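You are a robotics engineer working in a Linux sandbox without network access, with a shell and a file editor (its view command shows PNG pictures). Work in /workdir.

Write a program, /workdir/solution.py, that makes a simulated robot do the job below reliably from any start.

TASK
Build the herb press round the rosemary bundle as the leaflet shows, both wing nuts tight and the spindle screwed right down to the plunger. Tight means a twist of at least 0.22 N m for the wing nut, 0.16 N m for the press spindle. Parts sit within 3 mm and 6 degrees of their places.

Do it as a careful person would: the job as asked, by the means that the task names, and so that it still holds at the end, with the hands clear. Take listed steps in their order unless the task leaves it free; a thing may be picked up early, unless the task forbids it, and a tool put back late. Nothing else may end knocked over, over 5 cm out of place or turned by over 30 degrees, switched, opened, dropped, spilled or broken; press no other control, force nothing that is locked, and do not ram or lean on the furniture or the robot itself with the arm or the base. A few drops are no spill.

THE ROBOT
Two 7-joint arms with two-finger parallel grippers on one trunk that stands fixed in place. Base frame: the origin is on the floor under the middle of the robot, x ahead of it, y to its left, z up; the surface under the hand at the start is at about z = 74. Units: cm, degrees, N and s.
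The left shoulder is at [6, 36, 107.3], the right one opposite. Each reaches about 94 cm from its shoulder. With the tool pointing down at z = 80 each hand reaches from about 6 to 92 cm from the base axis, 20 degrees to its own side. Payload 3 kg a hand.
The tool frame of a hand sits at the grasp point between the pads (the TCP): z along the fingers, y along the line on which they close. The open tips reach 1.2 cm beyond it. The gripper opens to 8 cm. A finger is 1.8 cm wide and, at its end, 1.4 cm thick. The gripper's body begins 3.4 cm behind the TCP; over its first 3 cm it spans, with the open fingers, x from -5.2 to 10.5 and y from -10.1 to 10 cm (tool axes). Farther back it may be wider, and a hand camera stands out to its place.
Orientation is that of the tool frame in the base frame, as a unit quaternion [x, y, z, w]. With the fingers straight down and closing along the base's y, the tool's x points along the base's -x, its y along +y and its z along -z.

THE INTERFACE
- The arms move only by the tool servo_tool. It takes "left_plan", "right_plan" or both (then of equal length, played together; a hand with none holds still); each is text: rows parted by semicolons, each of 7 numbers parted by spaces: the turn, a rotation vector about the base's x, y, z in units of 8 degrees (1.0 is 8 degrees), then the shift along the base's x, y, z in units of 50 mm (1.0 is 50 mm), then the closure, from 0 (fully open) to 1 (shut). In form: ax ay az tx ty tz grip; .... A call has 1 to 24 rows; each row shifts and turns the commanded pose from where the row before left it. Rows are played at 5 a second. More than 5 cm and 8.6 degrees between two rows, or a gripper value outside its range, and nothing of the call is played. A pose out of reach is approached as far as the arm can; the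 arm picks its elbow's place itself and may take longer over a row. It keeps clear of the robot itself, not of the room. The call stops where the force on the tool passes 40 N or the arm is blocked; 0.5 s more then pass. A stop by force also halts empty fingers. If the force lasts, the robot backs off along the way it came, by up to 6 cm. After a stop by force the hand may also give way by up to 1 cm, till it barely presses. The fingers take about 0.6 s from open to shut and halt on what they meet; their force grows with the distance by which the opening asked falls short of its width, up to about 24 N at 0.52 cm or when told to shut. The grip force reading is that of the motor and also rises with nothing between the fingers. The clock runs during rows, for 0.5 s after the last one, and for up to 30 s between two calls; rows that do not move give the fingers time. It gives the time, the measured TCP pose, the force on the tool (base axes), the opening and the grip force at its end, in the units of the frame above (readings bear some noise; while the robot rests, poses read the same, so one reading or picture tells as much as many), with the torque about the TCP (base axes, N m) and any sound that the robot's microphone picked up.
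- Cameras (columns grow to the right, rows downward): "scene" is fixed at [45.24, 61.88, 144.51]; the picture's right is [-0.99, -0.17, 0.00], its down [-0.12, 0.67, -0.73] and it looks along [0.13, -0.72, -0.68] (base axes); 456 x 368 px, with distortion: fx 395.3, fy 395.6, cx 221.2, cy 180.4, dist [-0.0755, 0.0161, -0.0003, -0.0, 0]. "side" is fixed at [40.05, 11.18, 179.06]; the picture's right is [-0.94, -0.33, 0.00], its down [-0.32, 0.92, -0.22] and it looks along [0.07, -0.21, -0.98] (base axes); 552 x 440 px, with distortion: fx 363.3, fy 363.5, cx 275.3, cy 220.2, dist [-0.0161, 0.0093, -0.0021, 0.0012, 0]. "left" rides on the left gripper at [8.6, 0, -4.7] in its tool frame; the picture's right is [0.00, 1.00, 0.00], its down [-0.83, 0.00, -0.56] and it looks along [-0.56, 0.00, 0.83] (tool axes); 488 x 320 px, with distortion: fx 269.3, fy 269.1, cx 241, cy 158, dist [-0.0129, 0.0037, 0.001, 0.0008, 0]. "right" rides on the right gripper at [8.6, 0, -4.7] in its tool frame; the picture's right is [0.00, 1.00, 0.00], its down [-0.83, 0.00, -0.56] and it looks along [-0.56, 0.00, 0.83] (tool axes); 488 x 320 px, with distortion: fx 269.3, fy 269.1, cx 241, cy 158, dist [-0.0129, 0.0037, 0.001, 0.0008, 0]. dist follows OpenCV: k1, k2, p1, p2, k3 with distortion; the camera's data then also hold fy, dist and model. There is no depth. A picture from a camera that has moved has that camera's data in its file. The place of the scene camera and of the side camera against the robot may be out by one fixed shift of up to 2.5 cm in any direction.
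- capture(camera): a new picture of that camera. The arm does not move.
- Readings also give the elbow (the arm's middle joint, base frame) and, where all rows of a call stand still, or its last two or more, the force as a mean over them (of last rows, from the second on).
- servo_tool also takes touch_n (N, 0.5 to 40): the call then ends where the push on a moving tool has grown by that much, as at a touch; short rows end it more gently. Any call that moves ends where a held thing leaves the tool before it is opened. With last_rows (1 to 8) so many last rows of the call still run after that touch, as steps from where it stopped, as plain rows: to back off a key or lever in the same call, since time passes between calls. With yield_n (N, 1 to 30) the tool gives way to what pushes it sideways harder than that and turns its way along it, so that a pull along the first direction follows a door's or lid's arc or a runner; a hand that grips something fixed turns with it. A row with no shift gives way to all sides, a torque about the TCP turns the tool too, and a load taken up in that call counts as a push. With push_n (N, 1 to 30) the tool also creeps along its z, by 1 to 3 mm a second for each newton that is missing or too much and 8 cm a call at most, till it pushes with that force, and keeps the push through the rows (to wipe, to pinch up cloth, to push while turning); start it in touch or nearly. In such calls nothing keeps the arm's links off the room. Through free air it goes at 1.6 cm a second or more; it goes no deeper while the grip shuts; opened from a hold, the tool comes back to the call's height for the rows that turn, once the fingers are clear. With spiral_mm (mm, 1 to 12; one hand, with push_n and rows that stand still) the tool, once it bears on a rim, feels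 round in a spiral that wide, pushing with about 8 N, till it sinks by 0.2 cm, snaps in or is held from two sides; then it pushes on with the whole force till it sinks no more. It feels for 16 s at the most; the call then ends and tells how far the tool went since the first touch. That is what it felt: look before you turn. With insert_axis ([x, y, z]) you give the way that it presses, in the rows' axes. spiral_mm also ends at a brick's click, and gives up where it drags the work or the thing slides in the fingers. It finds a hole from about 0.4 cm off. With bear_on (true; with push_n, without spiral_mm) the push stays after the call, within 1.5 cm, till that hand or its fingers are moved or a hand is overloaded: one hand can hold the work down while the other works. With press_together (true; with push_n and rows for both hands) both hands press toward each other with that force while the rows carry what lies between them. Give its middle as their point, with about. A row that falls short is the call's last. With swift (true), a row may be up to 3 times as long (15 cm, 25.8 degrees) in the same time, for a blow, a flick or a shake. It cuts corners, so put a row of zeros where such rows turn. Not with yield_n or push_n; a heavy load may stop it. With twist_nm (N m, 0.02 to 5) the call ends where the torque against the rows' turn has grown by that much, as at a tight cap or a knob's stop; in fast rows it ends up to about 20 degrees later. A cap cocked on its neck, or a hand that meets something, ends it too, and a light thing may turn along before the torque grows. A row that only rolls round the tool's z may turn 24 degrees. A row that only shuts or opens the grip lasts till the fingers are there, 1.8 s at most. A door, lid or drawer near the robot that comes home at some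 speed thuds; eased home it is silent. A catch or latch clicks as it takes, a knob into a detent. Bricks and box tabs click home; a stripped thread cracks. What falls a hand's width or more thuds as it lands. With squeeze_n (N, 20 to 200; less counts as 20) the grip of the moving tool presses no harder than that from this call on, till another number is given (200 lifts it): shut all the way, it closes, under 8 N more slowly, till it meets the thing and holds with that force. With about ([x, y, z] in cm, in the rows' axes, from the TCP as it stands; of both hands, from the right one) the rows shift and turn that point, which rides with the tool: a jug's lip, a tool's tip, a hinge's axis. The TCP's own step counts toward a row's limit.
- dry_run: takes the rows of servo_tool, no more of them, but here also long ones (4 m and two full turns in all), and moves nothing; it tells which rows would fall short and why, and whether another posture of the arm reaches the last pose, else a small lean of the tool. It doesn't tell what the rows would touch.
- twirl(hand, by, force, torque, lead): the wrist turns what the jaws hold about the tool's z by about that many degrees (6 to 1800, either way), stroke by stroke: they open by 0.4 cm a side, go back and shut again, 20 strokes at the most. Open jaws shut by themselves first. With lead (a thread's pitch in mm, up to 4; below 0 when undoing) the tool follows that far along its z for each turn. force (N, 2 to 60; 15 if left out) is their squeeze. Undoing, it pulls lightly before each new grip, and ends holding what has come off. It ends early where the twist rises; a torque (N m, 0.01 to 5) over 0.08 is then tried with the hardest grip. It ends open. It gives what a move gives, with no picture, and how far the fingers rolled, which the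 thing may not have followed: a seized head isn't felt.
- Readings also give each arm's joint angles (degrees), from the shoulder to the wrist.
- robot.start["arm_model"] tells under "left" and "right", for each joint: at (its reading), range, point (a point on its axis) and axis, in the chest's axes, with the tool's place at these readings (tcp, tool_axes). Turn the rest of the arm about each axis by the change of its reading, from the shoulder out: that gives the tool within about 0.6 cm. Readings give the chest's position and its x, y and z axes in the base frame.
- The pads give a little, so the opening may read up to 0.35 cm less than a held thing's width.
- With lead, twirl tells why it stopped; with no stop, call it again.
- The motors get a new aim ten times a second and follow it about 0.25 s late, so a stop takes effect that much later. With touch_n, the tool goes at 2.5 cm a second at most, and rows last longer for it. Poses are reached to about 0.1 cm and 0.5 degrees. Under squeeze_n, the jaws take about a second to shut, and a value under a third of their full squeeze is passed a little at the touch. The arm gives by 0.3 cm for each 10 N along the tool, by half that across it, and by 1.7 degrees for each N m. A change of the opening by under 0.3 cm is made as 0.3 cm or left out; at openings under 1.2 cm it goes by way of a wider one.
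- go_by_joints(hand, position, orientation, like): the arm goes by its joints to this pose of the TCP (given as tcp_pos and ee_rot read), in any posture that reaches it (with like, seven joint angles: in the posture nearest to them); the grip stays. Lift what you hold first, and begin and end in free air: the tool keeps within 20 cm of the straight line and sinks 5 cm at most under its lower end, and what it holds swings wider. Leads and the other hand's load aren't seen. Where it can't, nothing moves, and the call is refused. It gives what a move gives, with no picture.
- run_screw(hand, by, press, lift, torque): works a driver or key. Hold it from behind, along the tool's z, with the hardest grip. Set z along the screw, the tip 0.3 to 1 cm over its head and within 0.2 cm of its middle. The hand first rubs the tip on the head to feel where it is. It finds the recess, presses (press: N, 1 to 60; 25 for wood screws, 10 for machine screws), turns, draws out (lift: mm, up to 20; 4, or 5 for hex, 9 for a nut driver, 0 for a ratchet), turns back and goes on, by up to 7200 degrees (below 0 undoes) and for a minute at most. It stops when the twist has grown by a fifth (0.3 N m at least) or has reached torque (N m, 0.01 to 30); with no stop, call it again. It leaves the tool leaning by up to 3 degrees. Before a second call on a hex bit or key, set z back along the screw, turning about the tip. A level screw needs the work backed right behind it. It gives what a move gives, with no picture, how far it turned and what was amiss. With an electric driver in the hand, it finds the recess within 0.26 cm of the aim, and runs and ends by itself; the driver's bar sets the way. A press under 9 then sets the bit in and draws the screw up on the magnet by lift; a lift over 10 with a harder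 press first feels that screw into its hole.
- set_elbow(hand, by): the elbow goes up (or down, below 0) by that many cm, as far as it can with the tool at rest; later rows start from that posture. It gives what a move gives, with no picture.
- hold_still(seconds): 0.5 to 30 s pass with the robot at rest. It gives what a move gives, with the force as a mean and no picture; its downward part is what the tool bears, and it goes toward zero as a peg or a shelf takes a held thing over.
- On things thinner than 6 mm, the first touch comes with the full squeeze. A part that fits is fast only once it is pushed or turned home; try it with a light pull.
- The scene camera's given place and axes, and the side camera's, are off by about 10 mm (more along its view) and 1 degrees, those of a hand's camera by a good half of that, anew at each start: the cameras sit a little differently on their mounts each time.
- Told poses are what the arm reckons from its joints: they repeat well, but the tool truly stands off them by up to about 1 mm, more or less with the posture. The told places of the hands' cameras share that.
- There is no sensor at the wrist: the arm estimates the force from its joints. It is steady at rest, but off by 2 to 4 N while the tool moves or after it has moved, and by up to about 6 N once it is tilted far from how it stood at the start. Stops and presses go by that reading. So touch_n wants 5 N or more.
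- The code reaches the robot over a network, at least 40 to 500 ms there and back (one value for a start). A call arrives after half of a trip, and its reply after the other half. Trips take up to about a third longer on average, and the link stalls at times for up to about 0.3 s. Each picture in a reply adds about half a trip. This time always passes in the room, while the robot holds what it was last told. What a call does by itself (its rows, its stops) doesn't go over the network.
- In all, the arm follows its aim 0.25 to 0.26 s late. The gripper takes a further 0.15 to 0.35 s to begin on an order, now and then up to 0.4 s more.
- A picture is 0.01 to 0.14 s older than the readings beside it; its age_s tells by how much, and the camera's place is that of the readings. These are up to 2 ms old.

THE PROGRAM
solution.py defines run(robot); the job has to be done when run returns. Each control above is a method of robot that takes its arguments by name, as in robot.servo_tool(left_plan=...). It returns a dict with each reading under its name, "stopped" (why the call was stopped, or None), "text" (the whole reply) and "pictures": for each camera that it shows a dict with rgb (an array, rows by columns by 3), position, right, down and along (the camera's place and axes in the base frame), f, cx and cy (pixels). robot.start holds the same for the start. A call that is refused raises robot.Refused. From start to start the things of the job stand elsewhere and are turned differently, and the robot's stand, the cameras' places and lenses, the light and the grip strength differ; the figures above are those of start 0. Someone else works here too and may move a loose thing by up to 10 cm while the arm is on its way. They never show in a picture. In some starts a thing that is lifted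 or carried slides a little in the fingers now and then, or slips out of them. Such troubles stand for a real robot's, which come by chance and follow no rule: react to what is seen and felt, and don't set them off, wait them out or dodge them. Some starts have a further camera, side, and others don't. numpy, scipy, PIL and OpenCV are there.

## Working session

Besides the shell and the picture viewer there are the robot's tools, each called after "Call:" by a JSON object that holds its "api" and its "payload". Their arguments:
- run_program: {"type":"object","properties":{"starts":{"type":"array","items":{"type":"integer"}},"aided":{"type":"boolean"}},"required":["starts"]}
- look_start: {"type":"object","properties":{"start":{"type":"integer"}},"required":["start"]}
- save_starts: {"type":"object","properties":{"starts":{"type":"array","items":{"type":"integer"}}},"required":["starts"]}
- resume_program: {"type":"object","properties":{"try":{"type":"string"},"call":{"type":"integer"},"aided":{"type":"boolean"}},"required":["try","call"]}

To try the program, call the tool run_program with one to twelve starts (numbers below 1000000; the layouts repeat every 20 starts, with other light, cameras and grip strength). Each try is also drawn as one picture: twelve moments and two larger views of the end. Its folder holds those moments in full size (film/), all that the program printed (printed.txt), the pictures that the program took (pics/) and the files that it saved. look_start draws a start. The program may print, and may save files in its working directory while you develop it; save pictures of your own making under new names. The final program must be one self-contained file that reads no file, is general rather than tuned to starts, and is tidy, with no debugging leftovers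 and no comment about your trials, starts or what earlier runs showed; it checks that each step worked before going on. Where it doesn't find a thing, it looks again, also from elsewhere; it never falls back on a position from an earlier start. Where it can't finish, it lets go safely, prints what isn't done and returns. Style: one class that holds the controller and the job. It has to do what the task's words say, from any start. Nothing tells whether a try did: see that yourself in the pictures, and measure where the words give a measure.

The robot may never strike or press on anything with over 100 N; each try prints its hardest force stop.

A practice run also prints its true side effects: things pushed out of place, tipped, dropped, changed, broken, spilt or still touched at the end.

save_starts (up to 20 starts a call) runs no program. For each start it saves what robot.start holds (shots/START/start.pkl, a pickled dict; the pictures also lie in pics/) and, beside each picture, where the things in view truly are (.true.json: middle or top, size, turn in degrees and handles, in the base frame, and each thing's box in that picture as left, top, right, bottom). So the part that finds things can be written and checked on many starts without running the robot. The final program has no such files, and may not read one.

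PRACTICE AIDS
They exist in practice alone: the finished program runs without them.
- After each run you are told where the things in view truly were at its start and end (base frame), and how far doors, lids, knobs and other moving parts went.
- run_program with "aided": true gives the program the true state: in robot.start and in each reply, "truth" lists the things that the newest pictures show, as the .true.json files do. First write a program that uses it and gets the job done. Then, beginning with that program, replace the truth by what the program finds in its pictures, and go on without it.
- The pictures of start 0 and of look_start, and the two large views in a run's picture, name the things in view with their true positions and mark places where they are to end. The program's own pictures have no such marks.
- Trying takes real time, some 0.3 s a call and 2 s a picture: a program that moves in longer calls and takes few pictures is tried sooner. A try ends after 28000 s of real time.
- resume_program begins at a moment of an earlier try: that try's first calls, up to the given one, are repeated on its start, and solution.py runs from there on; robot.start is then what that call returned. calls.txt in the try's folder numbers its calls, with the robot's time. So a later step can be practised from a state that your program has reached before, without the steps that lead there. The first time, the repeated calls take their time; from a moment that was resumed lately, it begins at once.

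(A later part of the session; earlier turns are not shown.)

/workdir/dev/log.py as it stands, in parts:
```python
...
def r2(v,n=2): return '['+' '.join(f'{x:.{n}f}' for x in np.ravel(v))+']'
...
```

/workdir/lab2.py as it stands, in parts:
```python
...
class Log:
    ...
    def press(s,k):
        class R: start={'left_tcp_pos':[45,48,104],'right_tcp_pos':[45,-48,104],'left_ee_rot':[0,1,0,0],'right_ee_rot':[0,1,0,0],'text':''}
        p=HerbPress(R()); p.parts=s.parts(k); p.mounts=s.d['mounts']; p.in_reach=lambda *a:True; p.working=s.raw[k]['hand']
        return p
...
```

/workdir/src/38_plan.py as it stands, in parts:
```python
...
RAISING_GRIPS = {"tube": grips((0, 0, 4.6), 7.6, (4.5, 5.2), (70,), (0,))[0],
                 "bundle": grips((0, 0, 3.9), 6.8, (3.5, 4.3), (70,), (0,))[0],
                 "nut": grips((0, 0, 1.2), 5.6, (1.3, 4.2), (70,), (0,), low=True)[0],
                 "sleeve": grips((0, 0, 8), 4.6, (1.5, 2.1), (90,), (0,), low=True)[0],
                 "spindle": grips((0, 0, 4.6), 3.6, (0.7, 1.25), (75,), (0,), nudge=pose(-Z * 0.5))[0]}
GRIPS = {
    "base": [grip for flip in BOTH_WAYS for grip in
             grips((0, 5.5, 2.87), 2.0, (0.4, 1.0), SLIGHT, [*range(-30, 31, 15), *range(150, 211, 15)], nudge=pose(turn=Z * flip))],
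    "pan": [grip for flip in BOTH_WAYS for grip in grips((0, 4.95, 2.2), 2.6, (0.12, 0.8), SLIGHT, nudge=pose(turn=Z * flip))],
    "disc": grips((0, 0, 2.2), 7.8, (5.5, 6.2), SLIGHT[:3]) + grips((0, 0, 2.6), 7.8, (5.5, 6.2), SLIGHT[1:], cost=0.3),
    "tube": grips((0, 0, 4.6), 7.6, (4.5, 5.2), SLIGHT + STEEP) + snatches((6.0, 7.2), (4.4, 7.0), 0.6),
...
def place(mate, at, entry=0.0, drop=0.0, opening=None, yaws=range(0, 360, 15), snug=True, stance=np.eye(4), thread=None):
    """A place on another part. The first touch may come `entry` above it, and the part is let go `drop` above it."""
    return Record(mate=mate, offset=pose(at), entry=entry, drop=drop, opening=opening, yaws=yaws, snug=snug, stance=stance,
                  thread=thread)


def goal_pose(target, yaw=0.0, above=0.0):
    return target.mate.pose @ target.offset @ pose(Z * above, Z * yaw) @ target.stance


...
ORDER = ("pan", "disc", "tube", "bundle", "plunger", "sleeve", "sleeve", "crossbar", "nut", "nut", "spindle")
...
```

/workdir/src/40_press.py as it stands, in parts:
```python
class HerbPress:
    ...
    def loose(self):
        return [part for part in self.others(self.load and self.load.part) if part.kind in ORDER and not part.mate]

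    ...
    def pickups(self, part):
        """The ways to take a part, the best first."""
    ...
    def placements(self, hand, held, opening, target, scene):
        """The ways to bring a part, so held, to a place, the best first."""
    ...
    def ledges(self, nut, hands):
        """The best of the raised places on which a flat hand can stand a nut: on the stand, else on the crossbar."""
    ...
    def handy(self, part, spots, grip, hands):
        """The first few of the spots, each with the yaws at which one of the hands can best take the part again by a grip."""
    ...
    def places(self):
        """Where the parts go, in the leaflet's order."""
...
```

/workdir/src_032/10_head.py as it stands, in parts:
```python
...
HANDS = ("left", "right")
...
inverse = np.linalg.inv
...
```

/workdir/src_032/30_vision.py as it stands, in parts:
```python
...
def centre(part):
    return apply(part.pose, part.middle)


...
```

```bash
cd /workdir && sed -n 420,830p src/40_press.py
```

```text
        likes = [pose(turn=self.load.taken[:3, 1] * angle) @ part.pose for angle in range(-100, 101, 10)]
        likes = sorted((like for like in likes if like[2, 2] > part.pose[2, 2] + 0.3), key=lambda like: -like[2, 2])
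        return [spot for like in likes for spot in self.clear_spots(part, like)[:2]]

    def handy(self, part, spots, grip, hands):
        """The first few of the spots, each with the yaws at which one of the hands can best take the part again by a grip."""
        scene, found = self.scene(part), []
        for spot in spots:
            tools = [grip_pose(changed(part, pose=goal_pose(spot, yaw)), grip, 0, scene.floors) for yaw in range(0, 360, 15)]
            costs = [min(pose_cost(hand, tool, grip.opening, scene) + (abs(wrist_roll(hand, tool)[0]) > 100) for hand in hands)
                     for tool in tools]
            costs = {yaw: min(costs[(yaw + turn) // 15 % 24] for turn in grip.yaws) for yaw in spot.yaws}
            least = max(min(costs.values()), 0.5)
            found.append((least, changed(spot, yaws=[yaw for yaw in costs if costs[yaw] < least + 0.5])))
            if sum(cost < 1 for cost, _ in found) == 4:
                break
        return [spot for _, spot in sorted(found, key=lambda pair: pair[0])[:4] if spot.yaws]

    def clear_spots(self, part, like):
        """Places on the boards with room round the part, turned like a pose and then about the upright, the best first."""
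        points, turn, yaws, spots = self.scene(part).points, like[:3, :3], range(0, 360, 15), []
        tall = cKDTree(points[points[:, 2] > TABLE + BOARD + 0.2, :2])
        outline = part.cloud[thinned(len(part.cloud), 60)]
        for board in (self.part("left board"), self.part("right board")):
            stance = pose(turn=board.pose[:3, :3].T) @ pose([*(-turn @ part.middle)[:2], -(part.cloud @ turn[2]).min()], turn)
            spreads = np.array([apply(pose(turn=Z * yaw) @ stance, outline) for yaw in yaws])
            for at in grid((-10, -12, BOARD), (10, 12, BOARD), 2.5):
                room = tall.query(apply(board.pose, spreads + at)[..., :2], distance_upper_bound=5)[0].min(axis=1).clip(max=5)
                room *= (np.abs(spreads + at)[..., :2] < board.solids[0].outline.max(axis=0) - 0.3).all(axis=(1, 2))
                free = [yaw for yaw, gap in zip(yaws, room) if gap > 1.5]
                if free:
                    far = np.linalg.norm(apply(board.pose, at) - centre(part)) / 5
                    spots.append((far - room.max(), place(board, at, 0.3, 0.3, yaws=free, snug=False, stance=stance)))
        return [spot for _, spot in sorted(spots, key=lambda pair: pair[0])]

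    # Handling

    def grasp(self, part, way):
        """Looks at a part once more, goes down round it and closes the fingers; tells whether they hold it."""
        hand, grip, expected, part.pose = way.hand, way.grip, centre(part), part.pose @ way.flip
        self.take_turn(hand)
        self.closure[hand] = 1 - grip.opening / 8
        if not self.travel(hand, shifted(way.tool, 7 * way_out(way.tool))):
            return False
        if not self.confirm(part, self.look(hand)):
            part.score = 0
            return False
        if np.linalg.norm(centre(part) - expected) > 0.5:
            return False
        tool = grip_pose(part, grip, way.yaw, self.floors())
        if grip.low:
            tool = shifted(tool, -Z * TIP_ROUNDING * np.sin(np.radians(leaning(tool))))
        above, near = (shifted(tool, out * way_out(tool)) for out in (4.5, 0.6))
        self.move(hand, above)
        self.play({hand: leg(hand, above, near, 0.5) + leg(hand, near, tool, 0.2 if grip.low else 0.5)}, touch_n=9)
        if np.linalg.norm(self.aim[hand][:3, 3] - tool[:3, 3]) < 0.35:
            if grip.low:
                self.set_jaws(hand, *np.arange(grip.opening, max(grip.widths[0], 1.2), -0.4))
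            self.set_jaws(hand, 0, squeeze_n=20 if part.kind == "bundle" else 200)
            if grip.widths[0] < self.width(hand) < grip.widths[1]:
                self.load = Record(part=part, hand=hand, grip=grip, held=inverse(tool) @ part.pose, taken=tool)
                return True
            self.set_jaws(hand, grip.opening)
        else:
            self.misses.append(tool)
        self.back_off(hand)
        self.setbacks[id(part), id(grip)] += 1
        part.score = 0
        return False

    def holding(self):
        """Tells whether the load is still in the fingers; if it isn't, its place is in doubt."""
        load = self.load
        if load and (self.width(load.hand) < load.grip.widths[0] or self.now[f"{load.hand}_finger_force"] < 6):
            load.part.pose, load.part.score, self.load = self.aim[load.hand] @ load.held, 0, None
        return self.load is not None

    def release(self):
        """Opens the fingers where they are and draws back; the part's place is then in doubt."""
        load, self.load = self.load, None
        self.set_jaws(load.hand, load.grip.opening)
        load.part.pose, load.part.score = self.aim[load.hand] @ load.held, 0
        self.back_off(load.hand)

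    def pick(self, part, way):
        """Takes a part and lifts it, unless it turns out to be fast; tells whether it is held."""
        if not self.grasp(part, way):
            return False
        self.back_off(way.hand, 6, touch_n=15)
        if self.holding() and self.now["stopped"]:
            self.move(way.hand, self.load.taken, 0.5, touch_n=20)
            self.release()
            self.setbacks[id(part), id(way.grip)] += 1
        if self.holding():
            self.measure_load(self.look(way.hand))
        return self.holding()

    def lower(self, hand, bottom, entry):
        """Goes straight down to just below a height or to a touch, slowly where one is expected."""
        start, heights = self.aim[hand], [self.aim[hand][2, 3]]
        while heights[-1] > bottom - 0.15:
            wary = min(abs(heights[-1] - entry), abs(heights[-1] - bottom)) < 0.8
            heights.append(max(heights[-1] - (0.15 if wary else 0.45), bottom - 0.15))
        self.play({hand: [shifted(start, Z * (z - start[2, 3])) for z in heights[1:]]}, touch_n=6)
        self.aim[hand] = shifted(start, Z * (self.measured(hand)[2, 3] - start[2, 3]))

    def insert(self, hand, tool, target, taps):
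        """Lowers the load into its place, tapping round for the opening where it meets a rim; tells whether it went in."""
        bottom, entry = tool[2, 3], tool[2, 3] - target.drop + target.entry
        enough = np.inf if self.load.grip.rough else max(bottom + (0.25 if target.snug else 0.6), entry - 0.6)
        for aside in taps:
            self.move(hand, shifted(tool, aside + Z * (entry + 0.6 - bottom)), 0.4, touch_n=8)
            for _ in range(2):
                if self.holding() and not self.snagged() and self.aim[hand][2, 3] > bottom + 0.25:
                    self.lower(hand, bottom - (0.4 if target.thread else 0), entry)
            if not self.holding() or self.snagged() or not enough < self.aim[hand][2, 3] < entry + 0.4:
                break
        if target.thread is SPINDLE_THREAD:
            return self.is_fast(hand) or self.feel_in(hand)
        return self.holding() and (self.aim[hand][2, 3] <= enough or self.is_fast(hand))

    def is_fast(self, hand):
        """Tells by a light pull whether the load is fast where it is."""
        start = self.aim[hand]
        if self.holding():
            self.move(hand, shifted(start, 0.9 * Z), 0.2, touch_n=10)
        return self.holding() and np.linalg.norm((self.aim[hand] - start)[:3, 3]) < 0.4

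    def feel_in(self, hand):
        """Presses the load down and circles with it for its hole; tells whether it sits in there."""
        if self.holding():
            still = plan_text([self.aim[hand]] * 4, self.closure[hand])
            self.call("servo_tool", **{f"{hand}_plan": still}, push_n=8, spiral_mm=4, insert_axis=[0, 0, -1])
            self.aim[hand] = self.measured(hand)
        return self.holding() and ("two sides" in self.now["text"] or self.is_fast(hand))

    def put(self, target):
        """Brings the load to a place and lowers it there; tells whether it arrived. The fingers stay shut."""
        hand, part, hover = self.load.hand, self.load.part, Z * (target.entry - target.drop + 2.5)
        missed = []
        for attempt in range(4):
            ways = self.placements(hand, self.load.held, self.load.grip.opening, target, self.scene())
            ways.sort(key=lambda way: way.cost + 0.6 * sum(abs(wrap(way.yaw - yaw)) < 40 for yaw in missed))
            way = next((way for way in ways[:6] if self.in_reach(hand, shifted(way.tool, hover), way.tool)), None)
            if not way:
                return False
            arrived = self.travel(hand, shifted(way.tool, hover))
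            view = self.look(hand)
            if not self.holding() or not (self.measure_load(view) or self.load.grip.rough):
                return False
            self.follow_press([view])
            if attempt and target.mate.mate:
                self.confirm(target.mate, view)
            tool = goal_pose(target, way.yaw, target.drop) @ inverse(self.load.held)
            if arrived and np.linalg.norm(tool[:3, 3] - way.tool[:3, 3]) < 1.8 and np.linalg.norm(turn_between(tool, way.tool)) < 8:
                self.move(hand, shifted(tool, hover), 0.6)
                tapping = attempt and target.snug and target.thread is not SPINDLE_THREAD
                if self.insert(hand, tool, target, TAPS if tapping else TAPS[:1]):
                    part.pose, part.views = goal_pose(target, way.yaw), []
                    return True
                if not self.holding():
                    return False
                missed.append(way.yaw)
                self.move(hand, shifted(self.aim[hand], Z * max(tool[2, 3] + hover[2] - self.aim[hand][2, 3], 1)), 1.0)
        return False

    def let_go(self, target):
        """Opens the fingers, draws back and looks whether the part has stayed."""
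        hand, part = self.load.hand, self.load.part
        self.set_jaws(hand, target.opening or self.load.grip.opening)
        self.load = None
        self.back_off(hand)
        self.closure[hand] = 0.0
        self.set_jaws(hand, 8)
        view = self.look(hand)
        self.follow_press([view])
        part.score = float(self.confirm(part, view) and self.is_at(part, target) if target.snug else self.confirm(part, view, SURE))

    def set_down(self, target=None):
        """Puts the load down: at a stopover on the way to a place, else on a clear spot as it hangs, else by touch alone."""
        hand, part = self.load.hand, self.load.part
        part.pose = shifted(self.load.taken, (self.aim[hand] - self.load.taken)[:3, 3]) @ self.load.held
        spots = self.tipping_spots(part) + self.lying_spots(part, part.pose) + self.clear_spots(part, part.pose)[:3]
        for spot in [*(self.stopovers(part, target) if target and not self.load.grip.rough else []), *spots]:
            if self.holding() and self.put(spot):
                self.let_go(spot)
        if self.holding():
            spot = goal_pose(spots[0])[:3, 3] if spots else centre(self.part(f"{hand} board"))
            self.travel(hand, hand_down(spot + Z * (2 * part.radius + 2), swing_twist(self.aim[hand])[1]))
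            self.lower(hand, spot[2] + 1.4, spot[2] + 2.5)
            self.release()

    def make_room(self, part):
        """For a part that no hand can get at: has it looked at again, and from the second time on moves a neighbour away."""
        part.score = 0
        self.setbacks[id(part)] += 1
        if self.setbacks[id(part)] > 5:
            raise RuntimeError(f"no hand can get at the {part.kind}")
        neighbours = [(np.linalg.norm(centre(other) - centre(part)) - other.radius, other) for other in self.loose() if other is not part]
        for gap, other in sorted(neighbours, key=lambda pair: pair[0])[:2]:
            way = self.setbacks[id(part)] > 1 and gap < 15 and self.plan(other, self.pickups(other), None)
            if way and self.pick(other, way):
                self.set_down()
                return

    def is_at(self, part, target):
        """Tells whether a part sits in its place; one on a thread may still lean, or may have gone down some way."""
        goal = goal_pose(target)
        aside, above = np.linalg.norm((centre(part) - apply(goal, part.middle))[:2]), (part.pose - goal)[2, 3]
        lean = angle_between(part.pose[:3, 2], Z)
        if target.thread:
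            return aside < 0.6 and lean < 15 and -0.4 - target.thread.depth < above < 0.5
        askew = min(abs(wrap(bearing(part.pose[:, 0]) - bearing(goal[:, 0]) - yaw)) for yaw in target.yaws)
        return aside < (0.5 if len(part.views) > 1 else 0.3) and lean < 5 and -0.4 < above < 0.3 and askew < 8

    def carry(self, part, target):
        """Takes a part to its place, or to a stopover where it can't go there at once."""
        pickups = self.pickups(part)
        plans = ((goal, self.plan(part, pickups, goal)) for goal in chain([target], self.stopovers(part, target), [None]))
        goal, way = next((plan for plan in plans if plan[1]), (None, None))
        if not way:
            self.make_room(part)
        elif self.pick(part, way) and goal and self.put(goal):
            if goal.thread is not NUT_THREAD:
                self.let_go(goal)
        elif self.holding():
            self.set_down(target)

    def centre_bundle(self, bundle):
        """Where the bundle has landed off the press's middle, shifts the tube and so the bundle; tells whether that was tried."""
        base, tube = self.part("base"), self.part("tube")
        tube.views = bundle.views or self.look_round(centre(bundle), 22)
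        for part in (base, self.part("pan"), self.part("disc"), tube, bundle):
            fit_pose(part, tube.views, (0.15, 0.15, 1e-3, 1e-3, 1e-3, 1), self.others(part))
        off = (bundle.pose - base.pose)[:3, 3] * [1, 1, 0]
        if np.linalg.norm(off) < 0.19 or self.setbacks["centring"] > 2:
            return False
        self.setbacks["centring"] += 1
        way = self.plan(tube, [way for way in self.pickups(tube) if abs(way.grip.lean) < 15], None)
        if way and self.grasp(tube, way):
            self.move(way.hand, shifted(self.aim[way.hand], -off), 0.1, touch_n=8)
            self.release()
            bundle.pose = shifted(bundle.pose, -off / 2)
        tube.score, bundle.views = 1.0, []
        return True

    def install(self, part, target):
        """Works on a part until it sits in its place, and is seated and tight if it has a thread."""
        tight, depth = not target.thread, target.thread.depth if target.thread else 0
        for _ in range(14):
            if not self.load:
                self.clear_doubts()
            if part.score < SURE and not self.find(part):
                raise RuntimeError(f"the {part.kind} can't be found")
            goal = goal_pose(target, above=-depth)
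            if not self.is_at(part, target):
                self.carry(part, target)
            elif not tight or (part.pose - goal)[2, 3] > 0.3:
                tight = self.screw_down(part, target)
            elif part.kind != "bundle" or not self.centre_bundle(part):
                part.mate = target.mate
                self.set_upright(part, goal[2, 3])
                off = (goal - part.pose)[:3, 3] * [1, 1, 0]
                part.pose = shifted(part.pose, unit(off) * min(np.linalg.norm(off), 0.12))
                return
        raise RuntimeError(f"the {part.kind} won't go into its place")

    def stroke(self, thread, angle, step, **options):
        """Turns the load clockwise by an angle, or to where the wrist's range ends; tells whether nothing stopped it."""
        hand, part = self.load.hand, self.load.part
        start, axis = self.aim[hand], part.pose[:3, 3]
        angle = np.clip(wrist_roll(hand, start)[0] + ROLL - 5, 0, angle)
        angles = np.linspace(0, angle, int(angle / step) + 2)[1:]
        self.play({hand: [shifted(turned(start, -Z * a, axis), -Z * 1.3 * thread.pitch * a / 360) for a in angles]}, **options)
        angle = wrist_roll(hand, start)[0] - wrist_roll(hand, self.aim[hand])[0]
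        part.pose = shifted(part.pose, -Z * thread.pitch * angle / 360)
        return not self.now["stopped"]

    def wrench(self, hand):
        """The force on a hand, and the torque about the upright."""
        return np.array([*self.now[f"{hand}_ft_force"], self.now[f"{hand}_moment"][2]])

    def screw_down(self, part, target):
        """Screws a part down, stroke by stroke; tells whether it has borne well over the twist asked."""
        thread, seated, tight = target.thread, goal_pose(target)[2, 3] - target.thread.depth, False
        if not self.load:
            way = self.plan(part, [way for way in self.pickups(part) if way.grip.lean == 0], None)
            if not way or not self.grasp(part, way):
                return False
        hand, height = self.load.hand, self.load.grip.tool[2, 3]
        self.move(hand, hand_down(part.pose[:3, 3] + Z * height, swing_twist(self.aim[hand])[1]), 0.3)
        idle = self.wrench(hand)
        for count in range(int(3 * thread.depth / thread.pitch) + 8):
            fast = count > 0 and part.pose[2, 3] - seated > 0.7 * thread.pitch + 0.1 + 0.1 * thread.depth
            if not self.stroke(thread, 360, 20 if fast else 8, twist_nm=0.55 if fast else thread.torque + 0.2):
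                for _ in range(9):
                    self.stroke(thread, 3.5, 8)
                    if (self.wrench(hand) - idle)[3] > thread.torque + 0.25:
                        break
            if not self.holding():
                break
            strained = self.wrench(hand)
            self.set_jaws(hand, thread.opening)
            strain = strained - self.wrench(hand)
            tight = strain[3] > thread.torque + 0.12
            if tight:
                break
            part.pose = shifted(part.pose, [*np.clip(0.012 * strain[:2], -0.15, 0.15), max(seated - part.pose[2, 3], 0)])
            roll, yaw = wrist_roll(hand, self.aim[hand])
            back = 0 if roll > 45 - ROLL else (ROLL - roll) // thread.flats * thread.flats
            level = hand_down(part.pose[:3, 3] + Z * height, yaw)
            self.play({hand: [level] + [turned(level, Z * a, level[:3, 3]) for a in np.linspace(0, back, int(back / 23) + 2)[1:]]})
            idle = self.wrench(hand)
            self.set_jaws(hand, 0)
        self.set_jaws(hand, thread.opening)
        self.load, part.score = None, 0
        self.back_off(hand)
        return tight

    def wanted_shift(self):
        """The best free slide of the base: the left hand has to reach its middle, the right one both rods and the last parts.

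        The ring and the rods stay behind the boards' front, and so well over the table.
        """
        base, scene = self.part("base"), self.scene(self.part("base"))
        spots = [("left", base.pose[:3, 3])] + [("right", apply(base.pose, X * x)) for x in (-ROD_SPREAD, ROD_SPREAD)]
        front = min(apply(board.pose, board.cloud)[:, 0].min() for board in self.others(base) if board.kind in FLOORS)
        plate, *works = (apply(base.pose, s.points)[:, 0].min() - front for s in base.solids)
        bar = apply(base.pose, np.outer(np.linspace(-9, 9, 7), X))
        late = np.array([centre(part) for part in self.parts if part.kind in ("nut", "spindle", "crossbar")])

        def drawback(shift):
            excess = max(np.linalg.norm((spot + shift - SHOULDER[hand])[:2]) for hand, spot in spots) - 77
            crowding = 14 - np.linalg.norm(late[:, None] - bar - shift, axis=2).min()
            return 4 * max(excess, 0) + 1.5 * max(crowding, 0) + 0.5 * max(-3 - plate - shift[0], 0) + np.linalg.norm(shift)

        nearest = gaps(base.boxes[:1], base.pose, scene)[:-1]
        for shift in sorted(grid((-20, -10, 0), (0, 10, 0), 1), key=drawback):
            path = [shifted(base.pose, shift * share) for share in np.linspace(0, 1, 6)[1:]]
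            if min(works) + shift[0] > -1.5 or shift[0] == 0:
                if all((gaps(base.boxes[:1], at, scene)[:-1] >= np.minimum(nearest - 0.01, 1.0)).all() for at in path):
                    return shift
        return np.zeros(3)

    def bring_base_near(self):
        """Slides the base, pinched by its ring, to where both hands can work on it."""
        base = self.part("base")
        for _ in range(4):
            self.clear_doubts()
            shift, scene = self.wanted_shift(), self.scene(base)
            if np.linalg.norm(shift) < 1.5:
                return
            shift = shift + unit(shift)
            ways = [way for way in self.pickups(base)
                    if all(np.isfinite(pose_cost(way.hand, shifted(way.tool, shift * share), 2, scene)) for share in (0.33, 0.66, 1))]
            way = self.plan(base, ways, None)
            if way and self.grasp(base, way):
                hand, start = way.hand, self.aim[way.hand]
                self.play({hand: [shifted(start, Z * 0.1)] + leg(hand, shifted(start, Z * 0.1), shifted(start, shift + Z * 0.1), 0.8)})
                base.pose, base.score, self.load = shifted(base.pose, (self.aim[hand] - start)[:3, 3] * [1, 1, 0]), 0, None
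                self.set_jaws(hand, 2)
                self.back_off(hand)

    # The job

    def places(self):
        """Where the parts go, in the leaflet's order."""
        base, part, rods = self.part("base"), self.part, (-ROD_SPREAD, ROD_SPREAD)
        return [place(base, (0, 0, 1.6), entry=0.5),
                place(part("pan"), (0, 0, 0.4), entry=1.1, drop=0.3, opening=6.5),
                place(part("disc"), (0, 0, 1.2), entry=0.9, opening=6.6),
                place(part("tube"), (0, 0, 0), entry=6, drop=3.7),
                place(part("tube"), (0, 0, 5), entry=1, drop=0.1),
                *[place(base, (x, 0, 1.6), entry=13.4, drop=1.8) for x in rods],
                place(base, (0, 0, 12.6), entry=2.4, yaws=BOTH_WAYS),
                *[place(base, (x, 0, 14.8), entry=0.2, thread=NUT_THREAD) for x in rods],
                place(part("crossbar"), (0, 0, 1.6), entry=0.2, thread=SPINDLE_THREAD)]

    def build(self):
        self.first_look()
        self.bring_base_near()
        for kind, target in zip(ORDER, self.places()):
            loose = [part for part in self.loose() if part.kind == kind]
            self.install(max(loose, key=lambda part: part.score + 0.2 * part.pose[2, 2]), target)
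            self.undone.pop(0)

    def finish(self):
        """Puts any load down and takes both hands away."""
        if self.holding():
            self.set_down()
        for hand in HANDS:
            self.travel(hand, PARKED[hand])


def run(robot):
    press = HerbPress(robot)
    for stage in (press.build, press.finish):
        try:
            stage()
        except Exception as trouble:
            print(f"Stopped: {trouble}.")
    if press.undone:
        print(f"Not fitted: {', '.join(press.undone)}.")
    else:
        print("The press is built, with both wing nuts and the spindle tight.")
```

```bash
cd /workdir && cat t55.py; cat rd.sh; ls runs | tail -30; ./rd.sh 032_start305 'install.*nut|nut' 1 60 200 | head -80
```

```text
# whole job planned offline from a logged survey
from lab2 import *
from multiprocessing import Pool
def simulate(p,part,target,out,n=6):
    for _ in range(n):
        pk=p.pickups(part)
        for i,g in enumerate(chain([target],p.stopovers(part,target),[None])):
            w=p.plan(part,pk,g)
            if w: break
        if not w: out.append('NOWAY'); return False
        part.pose=part.pose@w.flip; held=inverse(w.tool)@part.pose
        if not g:
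            p.load=Record(taken=w.tool,part=part,hand=w.hand); tips=p.tipping_spots(part); p.load=None
            spots=tips+p.lying_spots(part,part.pose)+p.clear_spots(part,part.pose)[:3]
            g=next((s for s in [*([] if w.grip.rough else p.stopovers(part,target)),*spots] if p.placements(w.hand,held,w.grip.opening,s,p.scene(part))),None)
            if not g: out.append('NOSPOT'); return False
            out.append('rough')
        end=p.placements(w.hand,held,w.grip.opening,g,p.scene(part))[0]
        part.pose=goal_pose(g,end.yaw); p.working=w.hand
        if part.kind=='plunger' and g is not target:
            t=angle_between(part.pose[:3,2],Z); out.append(f'tilt{t:.0f}'); turn=(pose(turn=Z*np.random.uniform(0,360))@pose(turn=X*(0 if t<58 else 115 if t<155 else 180)))[:3,:3]
            part.pose=pose(resting(part,turn,centre(part)[None,:2],p.floors())[0]-turn@part.middle,turn)
        out.append(f'{w.hand[0]}{w.grip.lean or ""}:{w.cost:.1f}>{"" if g is target else f"BAR{g.offset[0,3]:.0f}/" if g.mate.kind=="crossbar" else "blk" if g.offset[2,3]>2 else "brd"}{end.cost:.1f}')
        if g is target:
            part.mate=g.mate
            if g.thread: part.pose=shifted(part.pose,-Z*g.thread.depth)
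            return True
    out.append('LOOP')
def one(d):
    L=Log(os.path.basename(d)); t0=time.time()
    if len(L.raw)<17: return
    p=L.press(16); b=p.part('base'); sh=p.wanted_shift(); out=[r2(sh[:2],0)]
    if np.linalg.norm(sh)>=1.5:
        sh=sh+unit(sh); scene=p.scene(b)
        ways=[way for way in p.pickups(b) if all(np.isfinite(pose_cost(way.hand, shifted(way.tool, sh * share), 2, scene)) for share in (0.33, 0.66, 1))]
        out.append(f'drag {len(ways)} {ways[0].cost:.1f}' if ways else 'NODRAG')
        if ways: b.pose=shifted(b.pose,sh)
    for kind,T in zip(ORDER,p.places()):
        part=next(q for q in p.loose() if q.kind==kind); out.append('|'+kind[:3])
        if not simulate(p,part,T,out):
            part.pose=goal_pose(T); part.mate=T.mate
    print(d[5:],' '.join(out),'%.0fs'%(time.time()-t0),flush=True)
if __name__=='__main__':
    ds=[d for pat in sys.argv[1:] for d in sorted(glob.glob('runs/'+pat)) if os.path.exists(d+'/log.pkl')]
    with Pool(2) as P: P.map(one,ds,1)
#!/bin/bash
# rd.sh RUN from-regex first last [width]
awk -v pat="$2" '$0~pat{c=1} c' runs/$1/out.txt | grep -vE '^ *- (stroke|follow|lower)|look_closer|look_round|twist_nm|- plan .* = None' | sed -E 's/ r=[0-9]+//; s/stopped in row [0-9]+( \((right|left) hand\))?: //; s/; the commanded pose is now the measured one//; s/ x \[[^]]*\]//; s/ q=\[[^]]*\]//; s/the force on the tool changed by as much as was asked/touch/; s/ yaw -?[0-9]+\/-?[0-9]+//g; s/ sc 1.00//g' | sed -E 's/^( *(> grasp|- plan|- confirm) \w+) \[[^]]*\] tilt [0-9.]+( sc [0-9.]+)? ERR \[[^]]*\] ttilt [0-9]+/\1/' | uniq | sed -n "$3,$4p" | cut -c1-${5:-200}
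026_start250
027_start250
028_start250
029_start250
030_start250
031_start250
032_start300
032_start302
032_start304
032_start305
032_start307
032_start309
032_start310
032_start313
032_start314
032_start315
032_start317
032_start319
033_start320
033_start321
033_start323
033_start325
033_start326
033_start328
033_start331
033_start332
033_start333
033_start336
033_start338
033_start339
    nut [54.73 -39.58 75.68] tilt 89.9 sc 0.79 ERR [0.03 0.02 0.08] ttilt 90
    nut [58.17 -41.80 75.87] tilt 0.0 sc 0.79 ERR [0.07 0.00 -0.03] ttilt 0
> bring_base_near t=44.0 n=27
  - wanted_shift  = [0.00 0.00 0.00] 
< bring_base_near = None 
> install pan [47.64 12.43 76.34] tilt 0.0 sc 0.95 ERR [0.04 0.03 -0.06] ttilt 0 on base [0.0 0.0 1.6] t=44.0 n=27
  - plan pan list336 = way(l [50.6 16.4 76.9] lean 0 roll 31 str 41 glean 0 at [0.0 5.0 2.2] cost 0.4) 
  > grasp pan way(l [50.6 16.4 76.9] lean 0 roll 31 str 41 glean 0 at [0.0 5.0 2.2] cost 0.4) t=77.1 n=30
    - confirm pan view16 = True pan [47.64 12.44 76.37] tilt 0.0 sc 0.95 ERR [0.04 0.04 -0.03] ttilt 0 rate 1.09
    . 33 l1  p=[50.29, 16.54, 81.36] F=[2.7, 0.4, 3.2] M=0.07 w=2.56 g=0.0  
    . 34 l9 {'touch_n': 9} p=[50.34, 16.59, 76.93] F=[1.2, 0.8, 1.6] M=0.05 w=2.56 g=0.0  
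    . 35 l1 {'squeeze_n': 200} p=[50.33, 16.57, 76.92] F=[0.7, 1.1, 1.8] M=0.02 w=0.35 g=29.3  
  < grasp = True 
  . 36 l5 {'touch_n': 15} p=[50.36, 16.57, 82.9] F=[-0.5, 0.0, -2.4] M=-0.04 w=0.35 g=28.8  
  - measure_load view17 = True pan [47.71 12.35 82.22] tilt 0.4 sc 0.95 ERR [0.11 -0.15 -0.08] ttilt 1 held [-0.13 -4.96 2.28] ax [0.00 -0.00 -1.00] 1.07 [1.09]
  > put on base [0.0 0.0 1.6] t=92.3 n=37
    - measure_load view18 = True pan [58.57 -14.30 80.27] tilt 0.3 sc 0.95 ERR [0.07 -0.10 -0.13] ttilt 0 held [-0.13 -4.96 2.28] ax [0.00 -0.00 -1.00] 1.19 []
    . 41 l1  p=[61.66, -10.36, 80.87] F=[0.0, 1.0, 0.9] M=0.06 w=0.35 g=28.6  
    > insert left [61.68 -10.41 77.87] on base [0.0 0.0 1.6] [0.00 0.00 0.00] t=99.3 n=41
      . 42 l5 {'touch_n': 8} p=[61.63, -10.4, 78.95] F=[0.5, 1.4, 1.1] M=0.12 w=0.35 g=29.0  
        . 43 l9 {'touch_n': 6} p=[61.66, -10.42, 77.75] F=[2.8, -2.0, 2.0] M=0.24 w=0.35 g=28.5  
    < insert = True 
  < put = True 
  > let_go on base [0.0 0.0 1.6] t=103.8 n=43
    . 44 l1  p=[61.66, -10.41, 77.76] F=[0.1, 1.6, 2.1] M=0.12 w=2.62 g=0.1  
    . 46 l1  p=[61.6, -10.41, 84.65] F=[0.8, 1.4, 1.3] M=-0.13 w=8.0 g=0.1  
    - confirm pan view19 = True pan [58.47 -14.15 77.20] tilt 0.0 sc 0.95 ERR [-0.03 0.05 -0.00] ttilt 0 rate 1.1
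  < let_go = None 
< install = None 
> install disc [54.68 24.35 75.80] tilt 0.0 sc 1.14 ERR [-0.02 0.05 0.00] ttilt 0 on pan [0.0 0.0 0.4] t=109.6 n=47
  - plan disc list139 = way(l [54.7 24.4 77.0] lean 0 roll -7 str 42 glean 0 at [0.0 0.0 2.2] cost 0.0) 
  > grasp disc way(l [54.7 24.4 77.0] lean 0 roll -7 str 42 glean 0 at [0.0 0.0 2.2] cost 0.0) t=109.6 n=49
    - confirm disc view20 = True disc [54.68 24.36 75.80] tilt 0.0 sc 1.14 ERR [-0.02 0.06 -0.00] ttilt 0 rate 1.07
    . 52 l1  p=[54.65, 24.43, 81.5] F=[1.4, 0.8, 1.7] M=-0.13 w=8.0 g=0.0  
    . 53 l9 {'touch_n': 9} p=[54.68, 24.41, 76.95] F=[0.5, -1.2, 2.7] M=0.3 w=8.0 g=0.1  
    . 54 l1 {'squeeze_n': 200} p=[54.68, 24.42, 76.95] F=[1.0, 1.2, 2.0] M=0.11 w=5.89 g=28.5  
  < grasp = True 
  . 55 l6 {'touch_n': 15} p=[54.67, 24.41, 82.87] F=[1.7, 1.4, -0.9] M=0.03 w=5.89 g=28.6  
  - measure_load view21 = True disc [54.66 24.37 81.77] tilt 0.1 sc 1.14 ERR [-0.04 0.07 -0.03] ttilt 0 held [-0.00 -0.00 2.20] ax [-0.00 0.00 -1.00] 0.98 []
  > put on pan [0.0 0.0 0.4] t=125.1 n=56
    - measure_load view22 = True disc [58.52 -14.21 80.71] tilt 0.3 sc 1.14 ERR [0.02 0.09 -0.09] ttilt 0 held [-0.00 -0.00 2.20] ax [-0.00 0.00 -1.00] 0.89 []
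    . 60 l1  p=[58.46, -14.19, 81.75] F=[2.2, 0.8, 2.5] M=0.16 w=5.89 g=29.2  
    > insert left [58.51 -14.20 78.50] on pan [0.0 0.0 0.4] [0.00 0.00 0.00] t=132.3 n=60
      . 61 l5 {'touch_n': 8} p=[58.5, -14.2, 79.9] F=[2.0, 1.1, 1.4] M=0.13 w=5.89 g=29.2  
        . 62 l11 {'touch_n': 6} p=[58.55, -14.13, 78.87] F=[0.7, -0.3, 0.9] M=0.01 w=5.89 g=29.3 STOP touch; 
        . 63 l4 {'touch_n': 6} p=[58.52, -14.2, 78.35] F=[2.5, -0.4, 2.3] M=0.17 w=5.89 g=29.2  
    < insert = True 
  < put = True 
  > let_go on pan [0.0 0.0 0.4] t=138.5 n=63
    . 64 l1  p=[58.53, -14.19, 78.36] F=[2.5, -0.4, 2.7] M=0.18 w=6.5 g=0.1  
    . 66 l1  p=[58.5, -14.17, 85.39] F=[0.5, 0.9, -1.4] M=-0.11 w=8.0 g=0.0  
    - confirm disc view23 = True disc [58.55 -14.22 77.05] tilt 0.0 sc 1.14 ERR [0.05 0.08 0.05] ttilt 0 rate 1.08
  < let_go = None 
< install = None 
> install tube [64.44 20.75 77.75] tilt 0.0 sc 1.02 ERR [-0.06 0.05 -0.05] ttilt 0 on disc [0.0 0.0 1.2] t=143.2 n=67
  - plan tube list156 = way(l [64.4 20.7 79.4] lean 0 roll 7 str 52 glean 0 at [0.0 0.0 4.6] cost 0.1) 
  > grasp tube way(l [64.4 20.7 79.4] lean 0 roll 7 str 52 glean 0 at [0.0 0.0 4.6] cost 0.1) t=143.2 n=69
    - confirm tube view24 = True tube [64.43 20.74 77.76] tilt 0.0 sc 1.02 ERR [-0.07 0.04 -0.04] ttilt 0 rate 1.08
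    . 72 l1  p=[64.41, 20.69, 83.87] F=[1.0, 1.6, 1.3] M=0.07 w=7.62 g=0.0  
    . 73 l10 {'touch_n': 9} p=[64.46, 20.74, 79.27] F=[-0.5, 1.2, 1.3] M=0.15 w=7.62 g=0.1  
```

```bash
cd /workdir && ./rd.sh 032_start305 '> install nut' 1 400 190 | grep -vE '^ *\. ' | head -70
```

```text
> install nut [58.17 -41.80 75.87] tilt 0.0 sc 0.79 ERR [0.07 0.00 -0.03] ttilt 0 on base [-7.8 0.0 14.8] t=383.3 n=201
  > find nut [58.17 -41.80 75.87] tilt 0.0 sc 0.79 ERR [0.07 0.00 -0.03] ttilt 0 t=383.3 n=201
        MISSED view54 spindle [65.89 -56.14 75.99] tilt 68.1 sc 0.00 ERR [-11.11 1.86 0.39] ttilt 75
  < find = True nut [58.15 -41.77 75.88] tilt 0.0 ERR [0.05 0.03 -0.02] ttilt 0
  - plan nut list23 = way(r [58.2 -41.8 76.0] lean 0 roll -65 str 45 glean 0 at [0.0 0.0 1.3] cost 2.6) 
  > grasp nut way(r [58.2 -41.8 76.0] lean 0 roll -65 str 45 glean 0 at [0.0 0.0 1.3] cost 2.6) t=401.0 n=210
    - confirm nut view57 = True nut [58.15 -41.77 75.88] tilt 0.0 ERR [0.05 0.03 -0.02] ttilt 0 rate 1.05
  < grasp = True 
  - measure_load view58 = True nut [58.18 -41.79 81.87] tilt 0.1 ERR [-0.02 0.01 -0.03] ttilt 0 held [0.00 -0.00 1.23] ax [-0.00 -0.00 -1.00] 0.96 [0.87]
  > set_down on base [-7.8 0.0 14.8] t=419.5 n=218
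    > put on right board [0.0 0.5 0.8] t=419.5 n=218
      - measure_load view59 = True nut [61.16 -42.11 78.70] tilt 0.1 ERR [-0.04 -0.01 -0.00] ttilt 0 held [0.00 -0.00 1.23] ax [-0.00 -0.00 -1.00] 0.95 [0.99]
      > insert right [61.18 -42.11 76.33] on right board [0.0 0.5 0.8] [0.00 0.00 0.00] t=423.8 n=222
      < insert = True 
    < put = True 
    > let_go on right board [0.0 0.5 0.8] t=427.4 n=224
      - confirm nut view60 = False nut [61.18 -42.11 75.88] tilt 0.0 ERR [-0.02 -0.01 -0.02] ttilt 0 rate 0.63
    < let_go = None 
  < set_down = None 
  > find spindle [65.89 -56.14 75.99] tilt 68.1 sc 0.00 ERR [-11.11 1.86 0.39] ttilt 75 t=432.2 n=228
  < find = True spindle [76.99 -58.01 75.60] tilt 74.8 ERR [-0.01 -0.01 0.00] ttilt 75
  > find nut [61.18 -42.11 75.88] tilt 0.0 sc 0.00 ERR [-0.02 -0.01 -0.02] ttilt 0 t=471.7 n=246
  < find = True nut [61.25 -42.10 75.88] tilt 0.0 ERR [0.05 0.00 -0.02] ttilt 0
  - plan nut list40 = way(r [61.3 -42.1 76.4] lean 0 roll -87 str 48 glean 0 at [0.0 0.0 1.6] cost 0.1) 
  > grasp nut way(r [61.3 -42.1 76.4] lean 0 roll -87 str 48 glean 0 at [0.0 0.0 1.6] cost 0.1) t=484.6 n=254
    - confirm nut view73 = True nut [61.25 -42.10 75.89] tilt 0.0 ERR [0.05 -0.00 -0.01] ttilt 0 rate 1.07
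  < grasp = True 
  - measure_load view74 = True nut [61.27 -42.10 81.90] tilt 0.1 ERR [0.07 -0.00 0.00] ttilt 0 held [0.00 0.00 1.55] ax [-0.00 -0.00 -1.00] 1.06 [1.19]
  > put on base [-7.8 0.0 14.8] t=501.0 n=261
    - measure_load view75 = True nut [64.45 -19.31 92.57] tilt 0.2 ERR [-0.05 0.09 -0.03] ttilt 0 held [0.00 0.00 1.55] ax [-0.00 -0.00 -1.00] 1.06 []
    > insert right [64.54 -19.22 90.35] on base [-7.8 0.0 14.8] [0.00 0.00 0.00] t=510.5 n=266
    < insert = True 
  < put = True 
  > screw_down nut [64.54 -19.22 89.88] tilt 0.0 ERR [0.04 0.08 -0.02] ttilt 0 on base [-7.8 0.0 14.8] t=514.5 n=268
  < screw_down = True nut [64.54 -19.24 89.06] tilt 0.0 sc 0.00 ERR [0.04 0.06 -0.04] ttilt 0
  > find nut [64.54 -19.24 89.06] tilt 0.0 sc 0.00 ERR [0.04 0.06 -0.04] ttilt 0 t=652.0 n=328
  < find = True nut [64.50 -19.29 89.05] tilt 0.0 ERR [-0.00 0.01 -0.05] ttilt 0
< install = None 
> install nut [54.73 -39.58 75.68] tilt 89.9 sc 0.79 ERR [0.03 -0.28 0.08] ttilt 90 on base [7.8 0.0 14.8] t=663.0 n=334
  > find nut [54.73 -39.58 75.68] tilt 89.9 sc 0.79 ERR [0.03 -0.28 0.08] ttilt 90 t=663.0 n=334
  < find = True nut [54.78 -39.34 75.57] tilt 90.8 ERR [0.08 -0.04 -0.03] ttilt 90
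  - plan nut list48 = way(r [54.7 -39.3 76.3] lean 21 roll -54 str 36 glean 70 at [0.0 0.0 1.2] cost 2.7) 
  > grasp nut way(r [54.7 -39.3 76.3] lean 21 roll -54 str 36 glean 70 at [0.0 0.0 1.2] cost 2.7) t=681.5 n=343
    - confirm nut view82 = True nut [54.78 -39.33 75.57] tilt 90.7 ERR [0.08 -0.03 -0.03] ttilt 90 rate 1.06
  < grasp = True 
  - measure_load view83 = True nut [54.81 -39.28 81.54] tilt 90.6 ERR [0.01 0.02 0.04] ttilt 89 held [-0.92 0.00 0.96] ax [0.94 -0.00 -0.34] 1.15 []
  > put on right board [7.3 2.3 4.3] t=702.2 n=351
    - measure_load view84 = True nut [63.49 -49.36 82.09] tilt 0.2 ERR [-0.01 -0.16 -0.01] ttilt 2 held [-0.92 0.00 0.96] ax [0.94 -0.00 -0.34] 1.16 []
    > insert right [63.43 -50.01 79.79] on right board [7.3 2.3 4.3] [0.00 0.00 0.00] t=711.6 n=356
    < insert = True 
  < put = True 
  > let_go on right board [7.3 2.3 4.3] t=715.2 n=358
    - confirm nut view85 = True nut [63.31 -49.33 79.38] tilt 0.0 ERR [0.01 -0.03 -0.02] ttilt 0 rate 1.06
  < let_go = None 
  - plan nut list49 = way(r [63.3 -49.3 79.8] lean 0 roll -12 str 50 glean 0 at [0.0 0.0 1.6] cost 0.3) 
  > grasp nut way(r [63.3 -49.3 79.8] lean 0 roll -12 str 50 glean 0 at [0.0 0.0 1.6] cost 0.3) t=719.6 n=364
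    - confirm nut view86 = True nut [63.35 -49.28 79.38] tilt 0.0 ERR [0.05 0.02 -0.02] ttilt 0 rate 1.08
  < grasp = True 
  - measure_load view87 = True nut [63.29 -49.29 85.36] tilt 0.1 ERR [-0.01 0.01 -0.04] ttilt 0 held [0.00 0.00 1.55] ax [0.00 -0.00 -1.00] 1.13 [0.99]
  > put on base [7.8 0.0 14.8] t=737.1 n=372
    - measure_load view88 = True nut [52.79 -9.02 92.55] tilt 0.0 ERR [-0.01 -0.02 -0.05] ttilt 0 held [0.00 0.00 1.55] ax [0.00 -0.00 -1.00] 1.12 []
    > insert right [52.62 -9.22 90.35] on base [7.8 0.0 14.8] [0.00 0.00 0.00] t=744.3 n=376
    < insert = True 
  < put = True 
  > screw_down nut [52.62 -9.22 89.88] tilt 0.0 ERR [0.12 -0.02 -0.02] ttilt 0 on base [7.8 0.0 14.8] t=748.3 n=378
  < screw_down = True nut [52.53 -9.24 89.05] tilt 0.0 sc 0.00 ERR [0.03 0.06 -0.05] ttilt 0
  > find nut [52.53 -9.24 89.05] tilt 0.0 sc 0.00 ERR [0.03 0.06 -0.05] ttilt 0 t=880.0 n=434
  < find = True nut [52.50 -9.29 89.10] tilt 0.0 ERR [0.00 0.01 0.00] ttilt 0
< install = None 
> install spindle [76.99 -58.01 75.60] tilt 74.8 ERR [-0.01 -0.01 0.00] ttilt 75 on crossbar [0.0 0.0 1.6] t=890.9 n=440
```

```bash
cd /workdir && cat > t72.py <<'EOF'
from t55 import *
L=Log('032_start305'); p=L.press(16)
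for kind,T in zip(ORDER,p.places()):
    part=next(q for q in p.loose() if q.kind==kind)
    if kind=='nut': break
    part.pose=goal_pose(T); part.mate=T.mate
print([ (q.kind, r2(centre(q),1)) for q in p.parts])
top=GRIPS['nut'][0]
hands=[h for h in HANDS if p.placements(h,inverse(top.tool),top.opening,T,p.scene(part))]
print(hands)
print(len(p.ledges(part,hands)))
held, scene = inverse(RAISING_GRIPS["nut"].tool), p.scene(part)
for mate, points, takers in (("right board", list(product((7.3, 8.7), (2.3, 3.7), [4.3])), ["right"]),("crossbar", [(-2.6, 0, 1.4), (2.6, 0, 1.4), (0, 0, 1.8)], hands or HANDS)):
    spots = [place(p.part(mate), at, entry=0.3, drop=0.3, opening=5.0, snug=False) for at in points]
    for spot in p.handy(part, spots, GRIPS["nut"][0], takers):
        ws=p.placements("right", held, 5.0, spot, scene)
        print(mate, spot.offset[:3,3], spot.yaws, [(w.yaw,round(w.cost,1)) for w in ws])
for w in p.pickups(part)[:10]: print(w.hand,w.grip.lean,w.grip.rough,round(w.cost,2))
EOF
python t72.py
```

```text
[('base', '[58.5 -14.3 81.5]'), ('left board', '[58.8 15.4 74.4]'), ('right board', '[60.7 -42.1 76.1]'), ('leaflet', '[91.8 -5.2 87.0]'), ('pan', '[58.5 -14.3 77.2]'), ('disc', '[58.5 -14.3 77.1]'), ('bundle', '[58.5 -14.3 79.7]'), ('plunger', '[58.5 -14.3 83.9]'), ('tube', '[58.5 -14.3 80.2]'), ('sleeve', '[64.5 -19.3 81.1]'), ('sleeve', '[52.6 -9.3 81.1]'), ('crossbar', '[58.5 -14.3 87.5]'), ('spindle', '[65.9 -56.1 76.0]'), ('nut', '[54.7 -39.6 75.7]'), ('nut', '[58.2 -41.8 75.9]')]
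['right']
1
right board [7.3 2.3 4.3] [0, 15, 30, 45, 60, 75, 90, 105, 120, 135, 150, 165, 180, 195, 210, 225, 240, 255, 270, 285, 300, 315, 330, 345] []
right board [7.3 3.7 4.3] [0, 15, 30, 45, 60, 75, 90, 105, 120, 135, 150, 165, 180, 195, 210, 225, 240, 255, 270, 285, 300, 315, 330, 345] []
right board [8.7 2.3 4.3] [0, 15, 30, 45, 60, 135, 150, 165, 180, 195, 210, 225, 240, 315, 330, 345] []
right board [8.7 3.7 4.3] [0, 15, 30, 120, 135, 150, 165, 180, 195, 210, 300, 315, 330, 345] []
crossbar [-2.6  0.   1.4] [0, 15, 165, 180, 195, 345] []
crossbar [2.6 0.  1.4] [0, 15, 165, 180, 195, 345] []
crossbar [0.  0.  1.8] [0, 15, 30, 45, 60, 75, 90, 105, 120, 135, 150, 165, 180, 195, 210, 225, 240, 255, 270, 285, 300, 315, 330, 345] [(315, np.float64(3.2)), (135, np.float64(3.8))]
right 90 False 2.11
right -90 False 2.46
right 70 False 2.83
right 106 False 3.15
right 90 True 4.17
right -106 False 4.3
right -90 True 4.52
right 90 True 4.67
right 90 True 4.67
right 123 False 4.9
```

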